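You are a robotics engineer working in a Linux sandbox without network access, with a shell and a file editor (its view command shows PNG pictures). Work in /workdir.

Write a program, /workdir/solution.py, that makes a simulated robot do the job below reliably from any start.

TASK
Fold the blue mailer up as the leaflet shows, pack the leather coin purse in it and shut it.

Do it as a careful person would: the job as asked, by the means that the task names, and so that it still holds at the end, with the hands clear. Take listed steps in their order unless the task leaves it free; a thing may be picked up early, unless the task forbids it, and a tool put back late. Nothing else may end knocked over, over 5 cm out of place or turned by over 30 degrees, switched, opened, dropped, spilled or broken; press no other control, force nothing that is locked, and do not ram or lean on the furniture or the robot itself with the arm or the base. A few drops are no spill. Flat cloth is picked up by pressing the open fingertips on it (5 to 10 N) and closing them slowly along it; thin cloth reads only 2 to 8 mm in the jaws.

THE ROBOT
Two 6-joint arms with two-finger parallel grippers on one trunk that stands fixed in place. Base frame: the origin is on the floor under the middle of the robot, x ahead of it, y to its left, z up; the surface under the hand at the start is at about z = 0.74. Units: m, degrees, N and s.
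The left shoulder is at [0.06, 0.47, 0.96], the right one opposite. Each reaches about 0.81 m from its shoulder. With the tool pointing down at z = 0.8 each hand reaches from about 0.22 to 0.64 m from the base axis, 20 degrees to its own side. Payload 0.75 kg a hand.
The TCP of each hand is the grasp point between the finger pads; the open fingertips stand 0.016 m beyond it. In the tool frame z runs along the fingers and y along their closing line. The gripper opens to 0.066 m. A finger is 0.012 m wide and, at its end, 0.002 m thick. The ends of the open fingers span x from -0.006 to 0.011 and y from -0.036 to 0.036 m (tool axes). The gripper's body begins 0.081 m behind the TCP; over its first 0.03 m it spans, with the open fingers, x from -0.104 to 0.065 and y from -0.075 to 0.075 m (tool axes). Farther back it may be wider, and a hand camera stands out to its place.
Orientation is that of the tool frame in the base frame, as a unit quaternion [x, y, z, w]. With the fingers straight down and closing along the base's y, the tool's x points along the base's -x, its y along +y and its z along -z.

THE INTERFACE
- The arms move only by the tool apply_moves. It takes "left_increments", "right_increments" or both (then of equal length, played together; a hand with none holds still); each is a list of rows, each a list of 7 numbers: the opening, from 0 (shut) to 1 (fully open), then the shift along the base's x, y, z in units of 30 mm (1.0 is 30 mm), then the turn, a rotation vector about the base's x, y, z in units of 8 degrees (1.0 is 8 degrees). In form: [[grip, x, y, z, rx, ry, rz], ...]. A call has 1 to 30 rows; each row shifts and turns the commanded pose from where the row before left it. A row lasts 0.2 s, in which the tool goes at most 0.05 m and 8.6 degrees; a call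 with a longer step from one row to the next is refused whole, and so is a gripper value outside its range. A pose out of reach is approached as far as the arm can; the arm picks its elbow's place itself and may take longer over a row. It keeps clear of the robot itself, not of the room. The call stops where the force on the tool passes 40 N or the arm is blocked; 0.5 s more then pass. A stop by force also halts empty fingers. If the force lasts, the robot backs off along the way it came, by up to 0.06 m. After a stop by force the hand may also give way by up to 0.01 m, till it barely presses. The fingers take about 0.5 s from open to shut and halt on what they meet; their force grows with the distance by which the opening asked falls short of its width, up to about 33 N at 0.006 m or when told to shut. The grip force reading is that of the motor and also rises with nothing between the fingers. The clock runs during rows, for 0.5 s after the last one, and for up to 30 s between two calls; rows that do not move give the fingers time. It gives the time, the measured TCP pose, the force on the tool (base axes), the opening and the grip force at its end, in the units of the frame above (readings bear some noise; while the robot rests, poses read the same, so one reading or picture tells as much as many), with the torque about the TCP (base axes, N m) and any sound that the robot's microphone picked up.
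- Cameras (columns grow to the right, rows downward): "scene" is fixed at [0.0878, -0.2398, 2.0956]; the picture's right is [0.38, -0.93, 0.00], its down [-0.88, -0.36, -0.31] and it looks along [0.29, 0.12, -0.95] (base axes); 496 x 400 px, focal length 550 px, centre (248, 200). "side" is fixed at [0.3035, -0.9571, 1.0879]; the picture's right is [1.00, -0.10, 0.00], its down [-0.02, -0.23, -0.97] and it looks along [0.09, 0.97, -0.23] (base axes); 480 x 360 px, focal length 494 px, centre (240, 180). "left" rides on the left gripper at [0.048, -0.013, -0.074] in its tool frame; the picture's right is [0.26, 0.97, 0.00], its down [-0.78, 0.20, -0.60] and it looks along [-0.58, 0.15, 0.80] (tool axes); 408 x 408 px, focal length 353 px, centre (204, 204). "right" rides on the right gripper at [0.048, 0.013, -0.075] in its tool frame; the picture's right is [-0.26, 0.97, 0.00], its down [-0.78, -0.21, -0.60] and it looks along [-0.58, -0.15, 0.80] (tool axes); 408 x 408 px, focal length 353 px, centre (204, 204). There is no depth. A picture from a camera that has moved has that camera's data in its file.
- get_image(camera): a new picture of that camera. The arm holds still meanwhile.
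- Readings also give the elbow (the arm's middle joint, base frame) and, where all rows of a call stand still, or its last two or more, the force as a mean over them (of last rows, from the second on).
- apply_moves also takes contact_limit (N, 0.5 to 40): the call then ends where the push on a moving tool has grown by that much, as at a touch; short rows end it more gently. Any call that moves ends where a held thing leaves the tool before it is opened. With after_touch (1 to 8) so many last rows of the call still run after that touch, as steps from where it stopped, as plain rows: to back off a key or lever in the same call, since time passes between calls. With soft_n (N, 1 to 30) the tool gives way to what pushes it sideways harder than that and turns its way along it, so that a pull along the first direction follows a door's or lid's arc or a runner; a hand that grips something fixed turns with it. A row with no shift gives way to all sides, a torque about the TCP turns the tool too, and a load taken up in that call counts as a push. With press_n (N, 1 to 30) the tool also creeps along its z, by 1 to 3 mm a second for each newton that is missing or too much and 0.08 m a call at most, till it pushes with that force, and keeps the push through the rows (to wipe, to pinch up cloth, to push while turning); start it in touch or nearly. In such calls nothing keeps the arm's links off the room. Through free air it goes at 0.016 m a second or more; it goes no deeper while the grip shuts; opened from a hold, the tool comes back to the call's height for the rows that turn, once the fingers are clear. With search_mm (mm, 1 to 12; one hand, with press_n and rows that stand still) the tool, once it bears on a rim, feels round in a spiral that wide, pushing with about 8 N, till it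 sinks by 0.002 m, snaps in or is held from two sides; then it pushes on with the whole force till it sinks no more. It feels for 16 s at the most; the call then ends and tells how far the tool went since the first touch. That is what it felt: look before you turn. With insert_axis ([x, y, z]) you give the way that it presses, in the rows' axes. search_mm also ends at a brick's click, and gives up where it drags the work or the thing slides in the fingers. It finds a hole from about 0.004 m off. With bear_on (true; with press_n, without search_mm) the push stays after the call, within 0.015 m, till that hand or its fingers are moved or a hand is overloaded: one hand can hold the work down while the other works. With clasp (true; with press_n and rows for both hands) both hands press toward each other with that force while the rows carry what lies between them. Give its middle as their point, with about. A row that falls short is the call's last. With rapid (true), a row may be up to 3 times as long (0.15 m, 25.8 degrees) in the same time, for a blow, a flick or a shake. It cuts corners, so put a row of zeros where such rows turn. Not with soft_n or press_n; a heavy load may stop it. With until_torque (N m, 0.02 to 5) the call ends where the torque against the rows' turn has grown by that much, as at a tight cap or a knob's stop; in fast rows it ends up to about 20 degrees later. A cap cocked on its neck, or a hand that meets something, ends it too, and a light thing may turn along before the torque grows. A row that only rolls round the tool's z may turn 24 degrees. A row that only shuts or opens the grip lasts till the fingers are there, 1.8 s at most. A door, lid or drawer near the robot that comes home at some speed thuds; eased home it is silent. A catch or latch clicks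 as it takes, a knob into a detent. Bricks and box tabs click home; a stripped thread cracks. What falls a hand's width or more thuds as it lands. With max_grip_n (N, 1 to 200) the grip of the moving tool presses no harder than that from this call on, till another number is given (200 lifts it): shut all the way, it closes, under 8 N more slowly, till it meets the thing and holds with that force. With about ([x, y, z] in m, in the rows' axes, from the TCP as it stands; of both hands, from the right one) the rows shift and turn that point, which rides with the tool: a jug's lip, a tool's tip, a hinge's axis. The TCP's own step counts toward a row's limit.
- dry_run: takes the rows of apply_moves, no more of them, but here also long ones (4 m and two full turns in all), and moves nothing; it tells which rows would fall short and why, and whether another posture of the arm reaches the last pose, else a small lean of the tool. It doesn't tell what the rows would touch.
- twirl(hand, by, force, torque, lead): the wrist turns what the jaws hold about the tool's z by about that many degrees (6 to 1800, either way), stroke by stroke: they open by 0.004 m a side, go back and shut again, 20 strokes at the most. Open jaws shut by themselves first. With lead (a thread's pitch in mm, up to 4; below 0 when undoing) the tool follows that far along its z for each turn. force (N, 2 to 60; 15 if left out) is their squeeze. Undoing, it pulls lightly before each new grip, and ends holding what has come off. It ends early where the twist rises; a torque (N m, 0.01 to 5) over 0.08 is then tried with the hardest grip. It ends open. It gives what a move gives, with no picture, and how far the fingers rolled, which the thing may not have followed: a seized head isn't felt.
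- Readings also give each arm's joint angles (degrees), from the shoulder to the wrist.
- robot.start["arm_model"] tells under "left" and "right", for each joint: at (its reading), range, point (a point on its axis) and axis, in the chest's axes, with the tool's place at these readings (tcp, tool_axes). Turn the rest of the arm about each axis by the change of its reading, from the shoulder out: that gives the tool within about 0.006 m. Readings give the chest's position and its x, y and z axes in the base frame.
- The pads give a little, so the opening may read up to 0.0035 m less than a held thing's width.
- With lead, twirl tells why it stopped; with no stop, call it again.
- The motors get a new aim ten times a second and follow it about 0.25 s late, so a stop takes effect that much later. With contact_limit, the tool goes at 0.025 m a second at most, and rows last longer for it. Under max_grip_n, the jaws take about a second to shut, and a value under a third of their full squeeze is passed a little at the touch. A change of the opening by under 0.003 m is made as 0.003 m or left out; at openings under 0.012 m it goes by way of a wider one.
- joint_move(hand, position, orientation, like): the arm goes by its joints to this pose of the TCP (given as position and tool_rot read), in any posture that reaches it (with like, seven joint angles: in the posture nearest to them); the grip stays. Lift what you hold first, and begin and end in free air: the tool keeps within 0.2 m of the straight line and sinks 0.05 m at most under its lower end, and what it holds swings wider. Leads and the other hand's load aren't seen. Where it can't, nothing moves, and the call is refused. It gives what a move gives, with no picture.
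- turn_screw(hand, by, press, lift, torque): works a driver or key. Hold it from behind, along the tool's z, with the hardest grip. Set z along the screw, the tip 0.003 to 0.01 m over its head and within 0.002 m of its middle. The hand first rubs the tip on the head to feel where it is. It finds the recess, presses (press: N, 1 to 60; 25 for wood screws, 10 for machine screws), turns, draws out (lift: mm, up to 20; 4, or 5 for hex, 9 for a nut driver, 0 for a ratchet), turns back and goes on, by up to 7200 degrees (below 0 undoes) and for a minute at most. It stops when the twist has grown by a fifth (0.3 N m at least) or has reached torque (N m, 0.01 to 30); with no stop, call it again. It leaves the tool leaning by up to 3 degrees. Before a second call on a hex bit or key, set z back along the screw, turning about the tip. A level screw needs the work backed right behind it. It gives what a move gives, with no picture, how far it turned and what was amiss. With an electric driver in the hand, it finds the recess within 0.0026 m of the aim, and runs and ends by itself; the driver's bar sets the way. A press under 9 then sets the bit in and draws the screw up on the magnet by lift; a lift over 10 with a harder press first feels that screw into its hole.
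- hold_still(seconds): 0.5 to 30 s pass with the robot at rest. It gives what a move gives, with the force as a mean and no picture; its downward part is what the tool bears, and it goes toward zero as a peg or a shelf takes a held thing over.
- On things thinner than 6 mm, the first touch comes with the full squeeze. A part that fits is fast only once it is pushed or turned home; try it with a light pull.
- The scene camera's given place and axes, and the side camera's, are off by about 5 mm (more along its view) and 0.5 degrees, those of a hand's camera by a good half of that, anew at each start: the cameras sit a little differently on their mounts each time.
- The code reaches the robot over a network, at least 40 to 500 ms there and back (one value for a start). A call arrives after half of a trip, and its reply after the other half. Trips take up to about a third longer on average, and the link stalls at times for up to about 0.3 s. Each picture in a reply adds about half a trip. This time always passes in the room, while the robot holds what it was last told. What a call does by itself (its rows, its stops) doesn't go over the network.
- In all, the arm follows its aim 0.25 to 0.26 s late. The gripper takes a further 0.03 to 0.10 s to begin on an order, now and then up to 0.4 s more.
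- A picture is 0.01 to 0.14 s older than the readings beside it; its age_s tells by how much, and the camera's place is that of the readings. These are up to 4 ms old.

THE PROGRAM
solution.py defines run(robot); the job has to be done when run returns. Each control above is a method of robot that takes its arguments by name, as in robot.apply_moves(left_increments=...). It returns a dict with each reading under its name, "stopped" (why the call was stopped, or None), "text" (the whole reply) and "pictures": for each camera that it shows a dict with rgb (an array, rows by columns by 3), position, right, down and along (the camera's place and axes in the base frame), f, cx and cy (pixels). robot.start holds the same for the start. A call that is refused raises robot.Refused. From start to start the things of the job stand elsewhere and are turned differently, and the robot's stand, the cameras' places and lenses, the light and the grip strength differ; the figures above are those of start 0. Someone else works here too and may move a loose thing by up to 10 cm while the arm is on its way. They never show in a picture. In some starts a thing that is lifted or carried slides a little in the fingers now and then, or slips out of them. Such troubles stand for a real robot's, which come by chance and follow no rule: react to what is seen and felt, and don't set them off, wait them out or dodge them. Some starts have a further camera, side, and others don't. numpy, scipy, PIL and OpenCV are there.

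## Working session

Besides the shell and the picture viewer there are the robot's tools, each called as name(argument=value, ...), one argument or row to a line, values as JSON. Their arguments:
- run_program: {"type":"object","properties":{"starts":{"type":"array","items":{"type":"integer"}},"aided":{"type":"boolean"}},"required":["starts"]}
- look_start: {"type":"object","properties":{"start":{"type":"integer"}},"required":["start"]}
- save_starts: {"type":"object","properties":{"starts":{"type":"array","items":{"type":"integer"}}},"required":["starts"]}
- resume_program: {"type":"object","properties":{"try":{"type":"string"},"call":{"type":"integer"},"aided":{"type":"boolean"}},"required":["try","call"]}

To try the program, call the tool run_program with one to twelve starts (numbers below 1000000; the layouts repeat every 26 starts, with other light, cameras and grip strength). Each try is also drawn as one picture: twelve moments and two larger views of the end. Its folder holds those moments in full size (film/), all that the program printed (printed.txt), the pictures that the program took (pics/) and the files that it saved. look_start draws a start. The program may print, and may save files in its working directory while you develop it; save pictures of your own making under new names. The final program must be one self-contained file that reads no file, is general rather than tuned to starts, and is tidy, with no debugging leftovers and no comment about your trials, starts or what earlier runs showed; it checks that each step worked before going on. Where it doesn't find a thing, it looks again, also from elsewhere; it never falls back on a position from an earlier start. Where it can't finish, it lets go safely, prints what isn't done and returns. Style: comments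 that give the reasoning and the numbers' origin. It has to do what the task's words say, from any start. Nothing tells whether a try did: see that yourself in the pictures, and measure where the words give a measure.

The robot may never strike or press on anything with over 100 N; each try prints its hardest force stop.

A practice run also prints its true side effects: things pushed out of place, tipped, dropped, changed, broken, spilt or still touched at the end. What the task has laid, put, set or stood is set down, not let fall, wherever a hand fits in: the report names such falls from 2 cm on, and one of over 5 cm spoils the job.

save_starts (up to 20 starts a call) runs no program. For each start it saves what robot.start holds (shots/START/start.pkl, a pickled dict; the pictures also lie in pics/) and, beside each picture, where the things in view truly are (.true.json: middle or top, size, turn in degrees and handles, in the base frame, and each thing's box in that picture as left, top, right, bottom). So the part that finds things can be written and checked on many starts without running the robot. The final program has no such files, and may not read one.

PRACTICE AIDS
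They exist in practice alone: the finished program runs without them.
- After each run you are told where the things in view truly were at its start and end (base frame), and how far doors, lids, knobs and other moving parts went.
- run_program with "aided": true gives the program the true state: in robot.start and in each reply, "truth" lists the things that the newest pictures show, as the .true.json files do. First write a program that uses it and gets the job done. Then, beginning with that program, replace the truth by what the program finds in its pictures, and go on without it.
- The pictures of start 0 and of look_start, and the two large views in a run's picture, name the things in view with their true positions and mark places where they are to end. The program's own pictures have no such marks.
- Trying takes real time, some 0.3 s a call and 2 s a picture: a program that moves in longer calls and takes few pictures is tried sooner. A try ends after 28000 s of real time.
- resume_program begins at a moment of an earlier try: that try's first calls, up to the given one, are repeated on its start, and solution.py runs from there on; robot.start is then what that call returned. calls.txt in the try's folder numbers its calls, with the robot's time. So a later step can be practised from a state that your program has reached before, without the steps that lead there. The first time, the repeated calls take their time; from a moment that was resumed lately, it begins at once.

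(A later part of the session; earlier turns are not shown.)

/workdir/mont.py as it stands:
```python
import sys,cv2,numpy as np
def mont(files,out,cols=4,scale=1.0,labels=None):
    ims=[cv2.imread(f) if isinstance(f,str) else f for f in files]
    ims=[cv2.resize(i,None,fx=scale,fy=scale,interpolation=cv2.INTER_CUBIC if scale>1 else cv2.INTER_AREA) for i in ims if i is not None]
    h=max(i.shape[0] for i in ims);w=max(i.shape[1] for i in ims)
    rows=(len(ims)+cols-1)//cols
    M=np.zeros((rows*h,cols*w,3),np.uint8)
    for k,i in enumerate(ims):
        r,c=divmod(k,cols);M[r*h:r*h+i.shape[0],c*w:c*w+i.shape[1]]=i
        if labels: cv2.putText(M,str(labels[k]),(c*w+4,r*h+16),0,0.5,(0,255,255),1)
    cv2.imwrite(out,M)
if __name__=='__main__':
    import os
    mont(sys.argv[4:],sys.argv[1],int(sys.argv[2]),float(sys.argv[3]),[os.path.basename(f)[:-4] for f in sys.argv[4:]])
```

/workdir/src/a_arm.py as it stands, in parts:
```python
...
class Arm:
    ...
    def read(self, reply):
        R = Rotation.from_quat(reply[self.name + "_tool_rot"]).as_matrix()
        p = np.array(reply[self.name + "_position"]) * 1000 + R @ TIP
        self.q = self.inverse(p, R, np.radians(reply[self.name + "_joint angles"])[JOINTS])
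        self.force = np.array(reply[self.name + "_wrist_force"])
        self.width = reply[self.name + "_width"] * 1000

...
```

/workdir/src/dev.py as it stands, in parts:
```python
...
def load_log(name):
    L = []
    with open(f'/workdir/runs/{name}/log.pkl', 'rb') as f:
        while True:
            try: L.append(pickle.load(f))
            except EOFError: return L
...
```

View /workdir/v/a.png

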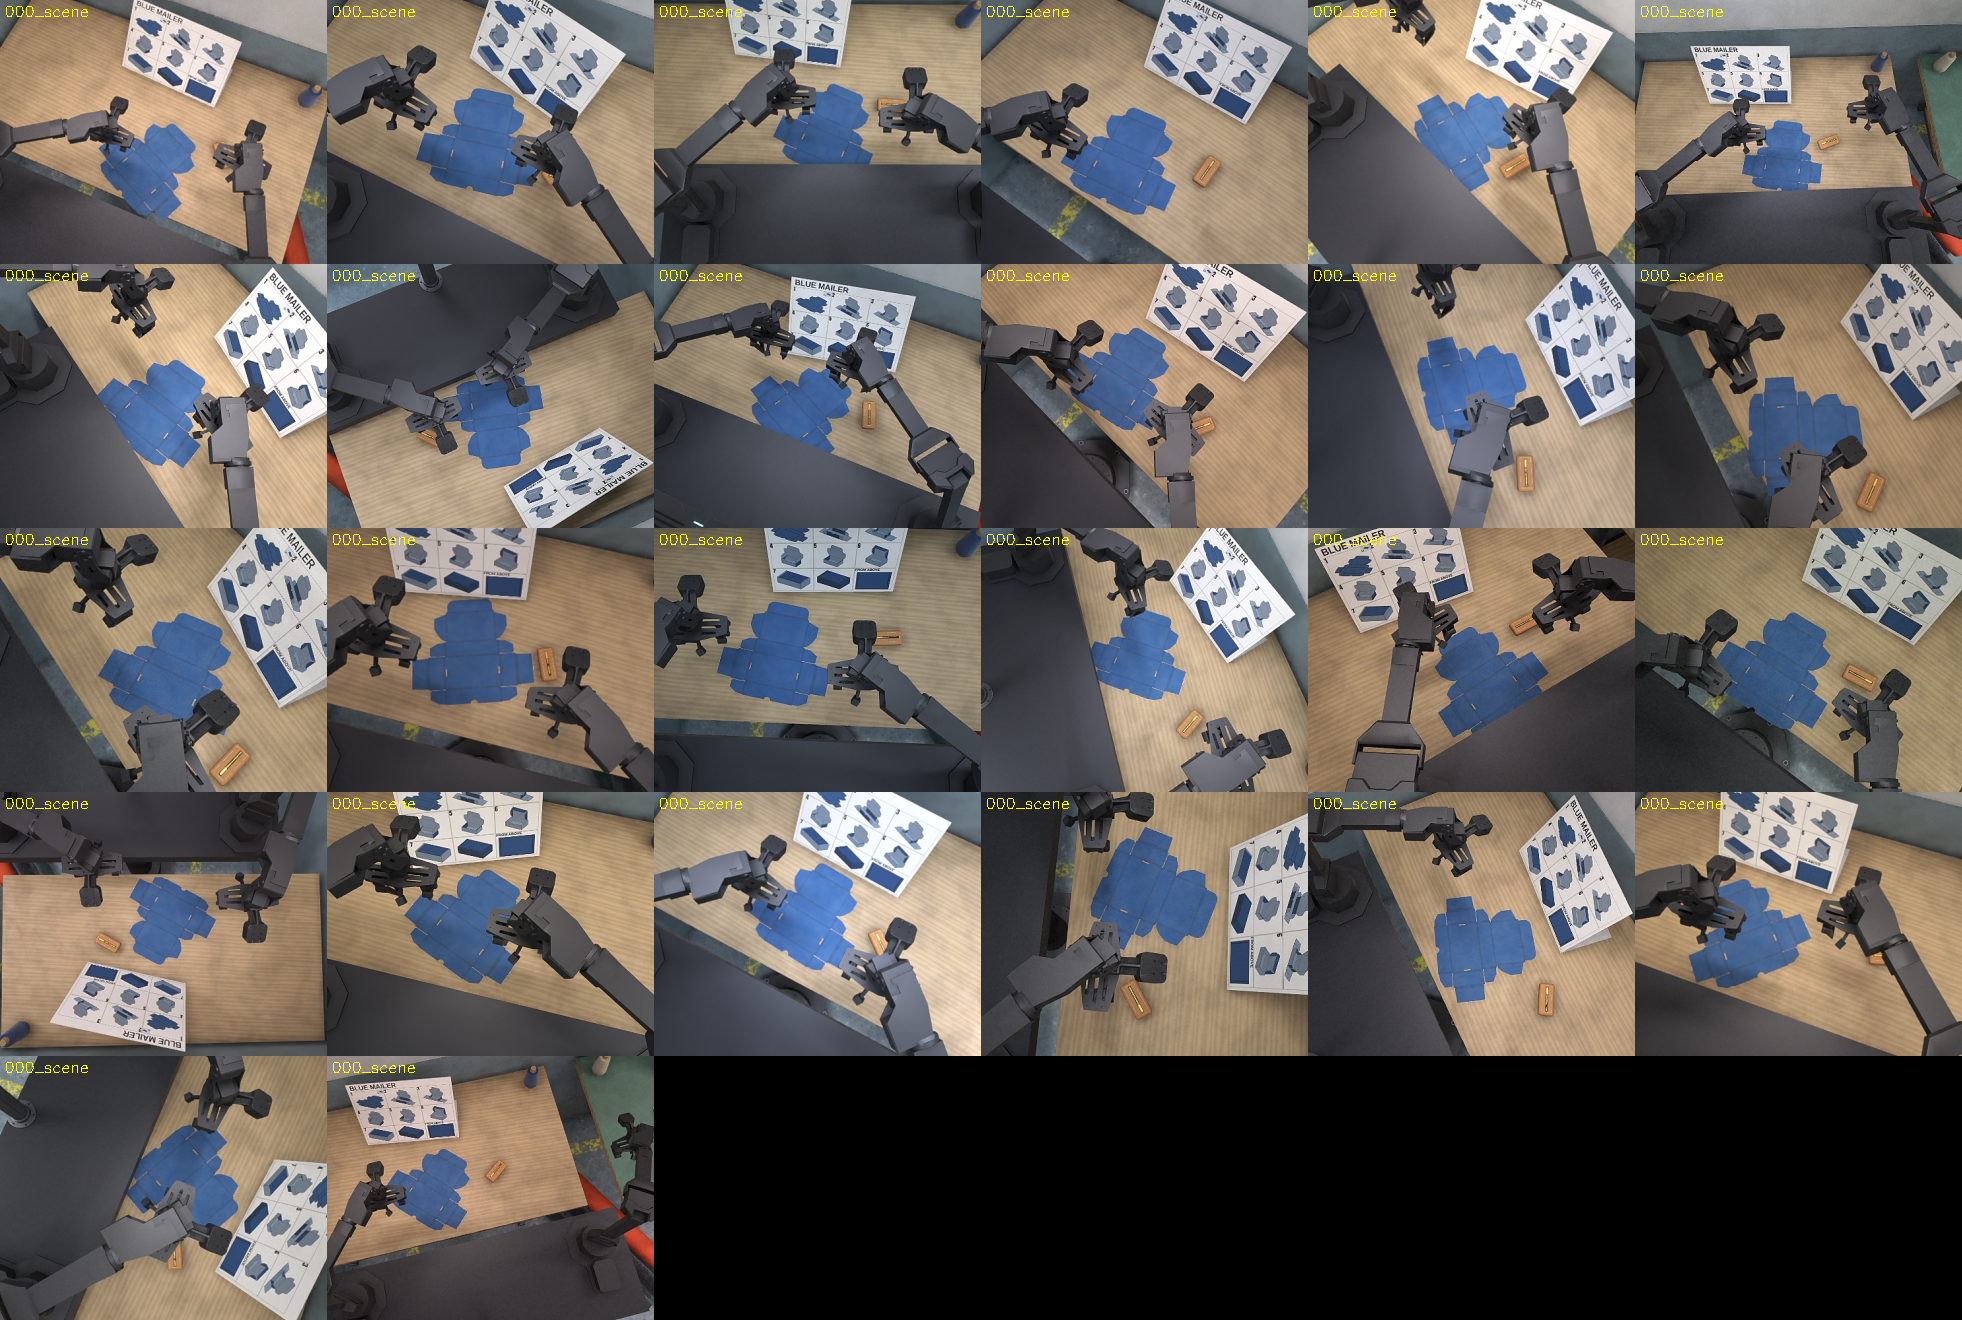

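```bash
cd /workdir && python3 - <<'E'
import pickle,numpy as np,cv2,json
exec(open('/workdir/src/dev.py').read().split('class Spy')[0])
L=load_log('055_start20')
for x in L[1:8]: print(x[0],x[1],list(x[3].get('pictures',{})),len(x[3].get('truth',[])),[k for k in x[3] if k.startswith('time')],x[3].get('time_s'))
print({k:(v if k!='rgb' else v.shape) for k,v in L[1][3]['pictures']['scene'].items()}, list(L[1][3]))
for s in range(26):
    st=pickle.load(open(f'shots/{s}/start.pkl','rb'));T=json.load(open(f'shots/{s}/pics/000_scene.true.json'))
    T=T if isinstance(T,list) else T.get('things',T)
    g=lambda n:[t for t in T if t['name']==n]
    print(s,list(st['pictures']),[round(st['pictures'][k]['f']) for k in st['pictures']],[(t['centre'],t['yaw']) for n in('blue mailer','leather coin purse','mailer leaflet') for t in g(n)],st['left_position'],st['right_position'])
E
```

```text
271 get_image ['scene'] 16 [] None
272 apply_moves [] 16 ['time_s'] 659.8
273 apply_moves [] 16 ['time_s'] 663.0
274 apply_moves [] 16 ['time_s'] 664.5
275 apply_moves [] 16 ['time_s'] 667.4
276 hold_still [] 16 ['time_s'] 680.1
277 apply_moves [] 16 ['time_s'] 682.0
{'position': array([ 0.3, -0.1,  1.7]), 'right': array([ 0.5, -0.9,  0. ]), 'down': array([-0.9, -0.5, -0.2]), 'along': array([ 0.2,  0.1, -1. ]), 'f': 430.8, 'cx': 248.0, 'cy': 200.0, 'age_s': 0.12, 'rgb': (400, 496, 3)} ['stopped', 'text', 'taken', 'truth', 'pictures', 'arms']
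0 ['scene', 'right', 'left', 'side'] [550, 353, 353, 494] [([0.323, -0.042, 0.741], -115.0), ([0.514, -0.305, 0.752], 37.0)] [0.3505, 0.0491, 0.967] [0.3845, -0.3383, 1.071]
1 ['scene', 'right', 'left', 'side'] [467, 353, 353, 443] [([0.356, 0.167, 0.741], -78.0), ([0.426, -0.078, 0.752], -35.0)] [0.3209, 0.3059, 1.0348] [0.3535, -0.0139, 0.9774]
2 ['scene', 'right', 'left', 'side'] [424, 353, 353, 494] [([0.253, 0.078, 0.741], -114.0), ([0.406, -0.181, 0.752], -93.0)] [0.3102, 0.1706, 1.0563] [0.2633, -0.1221, 1.0705]
3 ['scene', 'right', 'left', 'side'] [550, 353, 353, 494] [([0.441, 0.15, 0.741], -82.0), ([0.605, -0.085, 0.752], -3.0)] [0.3541, 0.2233, 1.0447] [0.368, -0.6632, 1.0332]
4 ['scene', 'right', 'left', 'side'] [411, 353, 353, 459] [([0.264, 0.137, 0.741], -106.0), ([0.351, -0.083, 0.752], 165.0)] [0.3639, 0.3444, 1.048] [0.3457, -0.0751, 1.0178]
5 ['scene', 'right', 'left', 'side'] [334, 353, 353, 494] [([0.28, -0.02, 0.741], -99.0), ([0.401, -0.249, 0.752], 108.0)] [0.3455, 0.0757, 1.0327] [0.4085, -0.3363, 1.0493]
6 ['scene', 'right', 'left', 'side'] [451, 353, 353, 485] [([0.267, 0.173, 0.741], -74.0), ([0.417, -0.061, 0.752], 106.0)] [0.3506, 0.3307, 1.0092] [0.3526, -0.0231, 0.9661]
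7 ['scene', 'right', 'left', 'side'] [550, 353, 353, 494] [([0.302, 0.035, 0.741], -106.0), ([0.328, -0.228, 0.752], -138.0)] [0.2828, 0.0646, 1.0679] [0.3192, -0.1523, 1.0427]
8 ['scene', 'right', 'left', 'side'] [550, 353, 353, 473] [([0.266, 0.067, 0.741], -118.0), ([0.379, -0.189, 0.752], 18.0), ([0.638, -0.001, 0.873], -79.0)] [0.3834, 0.1656, 0.9668] [0.3354, -0.1136, 1.0457]
9 ['scene', 'right', 'left', 'side'] [430, 353, 353, 453] [([0.394, 0.106, 0.741], -79.0), ([0.502, -0.195, 0.752], -26.0)] [0.3249, 0.1405, 1.0055] [0.3953, -0.1361, 0.9759]
10 ['scene', 'right', 'left', 'side'] [466, 353, 353, 494] [([0.329, 0.111, 0.741], -99.0), ([0.419, -0.232, 0.752], 66.0)] [0.3507, 0.2277, 1.0132] [0.3229, -0.1461, 1.0211]
11 ['scene', 'right', 'left', 'side'] [521, 353, 353, 494] [([0.384, 0.115, 0.741], -116.0), ([0.515, -0.164, 0.752], 33.0)] [0.3143, 0.1638, 1.072] [0.3343, -0.1163, 1.0104]
12 ['scene', 'right', 'left', 'side'] [538, 353, 353, 494] [([0.422, 0.101, 0.741], -62.0), ([0.433, -0.148, 0.752], -172.0)] [0.3581, 0.2168, 1.0548] [0.2738, -0.0959, 1.0734]
13 ['scene', 'right', 'left', 'side'] [475, 353, 353, 494] [([0.418, 0.1, 0.741], -73.0), ([0.492, -0.118, 0.752], 21.0)] [0.3448, 0.2372, 1.0671] [0.3299, -0.1295, 0.9949]
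14 ['scene', 'right', 'left', 'side'] [445, 353, 353, 494] [([0.391, 0.17, 0.741], -100.0), ([0.518, -0.207, 0.752], 94.0)] [0.4378, 0.2993, 0.9992] [0.3453, -0.0766, 1.0172]
15 ['scene', 'right', 'left', 'side'] [407, 353, 353, 494] [([0.32, -0.02, 0.741], -35.0), ([0.449, -0.276, 0.752], 31.0)] [0.3434, 0.0875, 1.0295] [0.426, -0.3682, 1.0707]
16 ['scene', 'right', 'left', 'side'] [474, 353, 353, 494] [([0.262, 0.115, 0.741], -86.0), ([0.414, -0.101, 0.752], -91.0)] [0.4079, 0.2309, 0.9949] [0.2858, -0.0475, 1.0509]
17 ['scene', 'right', 'left', 'side'] [484, 353, 353, 444] [([0.351, 0.014, 0.741], -87.0), ([0.529, -0.206, 0.752], -82.0)] [0.2774, 0.0857, 1.0545] [0.3946, -0.2418, 0.9895]
18 ['scene', 'right', 'left', 'side'] [345, 353, 353, 494] [([0.368, 0.188, 0.741], -119.0), ([0.51, -0.087, 0.752], -119.0)] [0.3855, 0.3451, 1.0637] [0.2873, -0.0394, 1.0403]
19 ['scene', 'right', 'left', 'side'] [474, 353, 353, 494] [([0.339, 0.137, 0.741], -112.0), ([0.385, -0.12, 0.752], 37.0)] [0.3541, 0.2235, 1.0355] [0.2864, -0.0432, 1.0483]
20 ['scene', 'right', 'left', 'side'] [431, 353, 353, 494] [([0.383, 0.064, 0.741], -94.0), ([0.456, -0.198, 0.752], 50.0)] [0.385, 0.162, 0.9848] [0.3169, -0.1575, 1.0607]
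21 ['scene', 'right', 'left', 'side'] [499, 353, 353, 494] [([0.407, 0.065, 0.741], -110.0), ([0.43, -0.26, 0.752], -58.0)] [0.3381, 0.1055, 1.0019] [0.3693, -0.1964, 1.024]
22 ['scene', 'right', 'left', 'side'] [550, 353, 353, 494] [([0.364, 0.147, 0.741], -110.0), ([0.52, -0.135, 0.752], 56.0)] [0.4072, 0.2963, 1.0504] [0.3685, -0.6638, 1.0483]
23 ['scene', 'right', 'left', 'side'] [506, 353, 353, 494] [([0.348, 0.063, 0.741], -48.0), ([0.449, -0.341, 0.752], 106.0)] [0.2818, 0.0694, 1.0489] [0.3617, -0.2104, 1.0231]
24 ['scene', 'right', 'left', 'side'] [436, 353, 353, 494] [([0.294, 0.042, 0.741], -118.0), ([0.389, -0.223, 0.752], 115.0)] [0.3234, 0.1449, 1.0095] [0.3286, -0.1323, 1.0542]
25 ['scene', 'right', 'left', 'side'] [517, 353, 353, 494] [([0.414, 0.159, 0.741], -134.0), ([0.464, -0.171, 0.752], 128.0)] [0.3451, 0.2362, 1.0662] [0.3636, -0.665, 0.937]
```

```bash
cd /workdir && cat > t6.py <<'E'
import pickle,json
exec(open('src/a_arm.py').read());exec(open('src/b_model.py').read())
from mont import mont
np.set_printoptions(suppress=True,linewidth=200,precision=2)
ims=[]
for s in range(26):
    st=pickle.load(open(f'shots/{s}/start.pkl','rb'));p=st['pictures']['scene']
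    R=np.c_[p['right'],p['down'],p['along']];C=np.array(p['position'])*1000
    X=np.dstack(np.meshgrid(np.arange(900,100,-4.),np.arange(500,-600,-4.),indexing='ij')+(np.full((200,275),742.),))
    Y=(X-C)@R;uv=(Y[...,:2]/Y[...,2:]*p['f']+(p['cx']-.5,p['cy']-.5)).astype('f4')
    im=cv2.remap(p['rgb'],uv,None,cv2.INTER_LINEAR)[...,::-1].copy()
    for x,y in((500,-340),(400,0)): cv2.circle(im,(int((500-y)/4),int((900-x)/4)),4,(0,0,255),1)
    ims.append(im)
    if s==0: print({k:np.array(v).tolist() for k,v in st['pictures']['left'].items() if k!='rgb'})
mont(ims,'v/a.png',6,1.15,list(range(26)))
E
python3 t6.py
```

```text
{'position': [0.3041, 0.0345, 1.041], 'right': [-0.256, 0.9665, 0.017], 'down': [0.7808, 0.1963, 0.5932], 'along': [0.5699, 0.1652, -0.8049], 'f': 353.0, 'cx': 204.0, 'cy': 204.0, 'age_s': 0.034}
```

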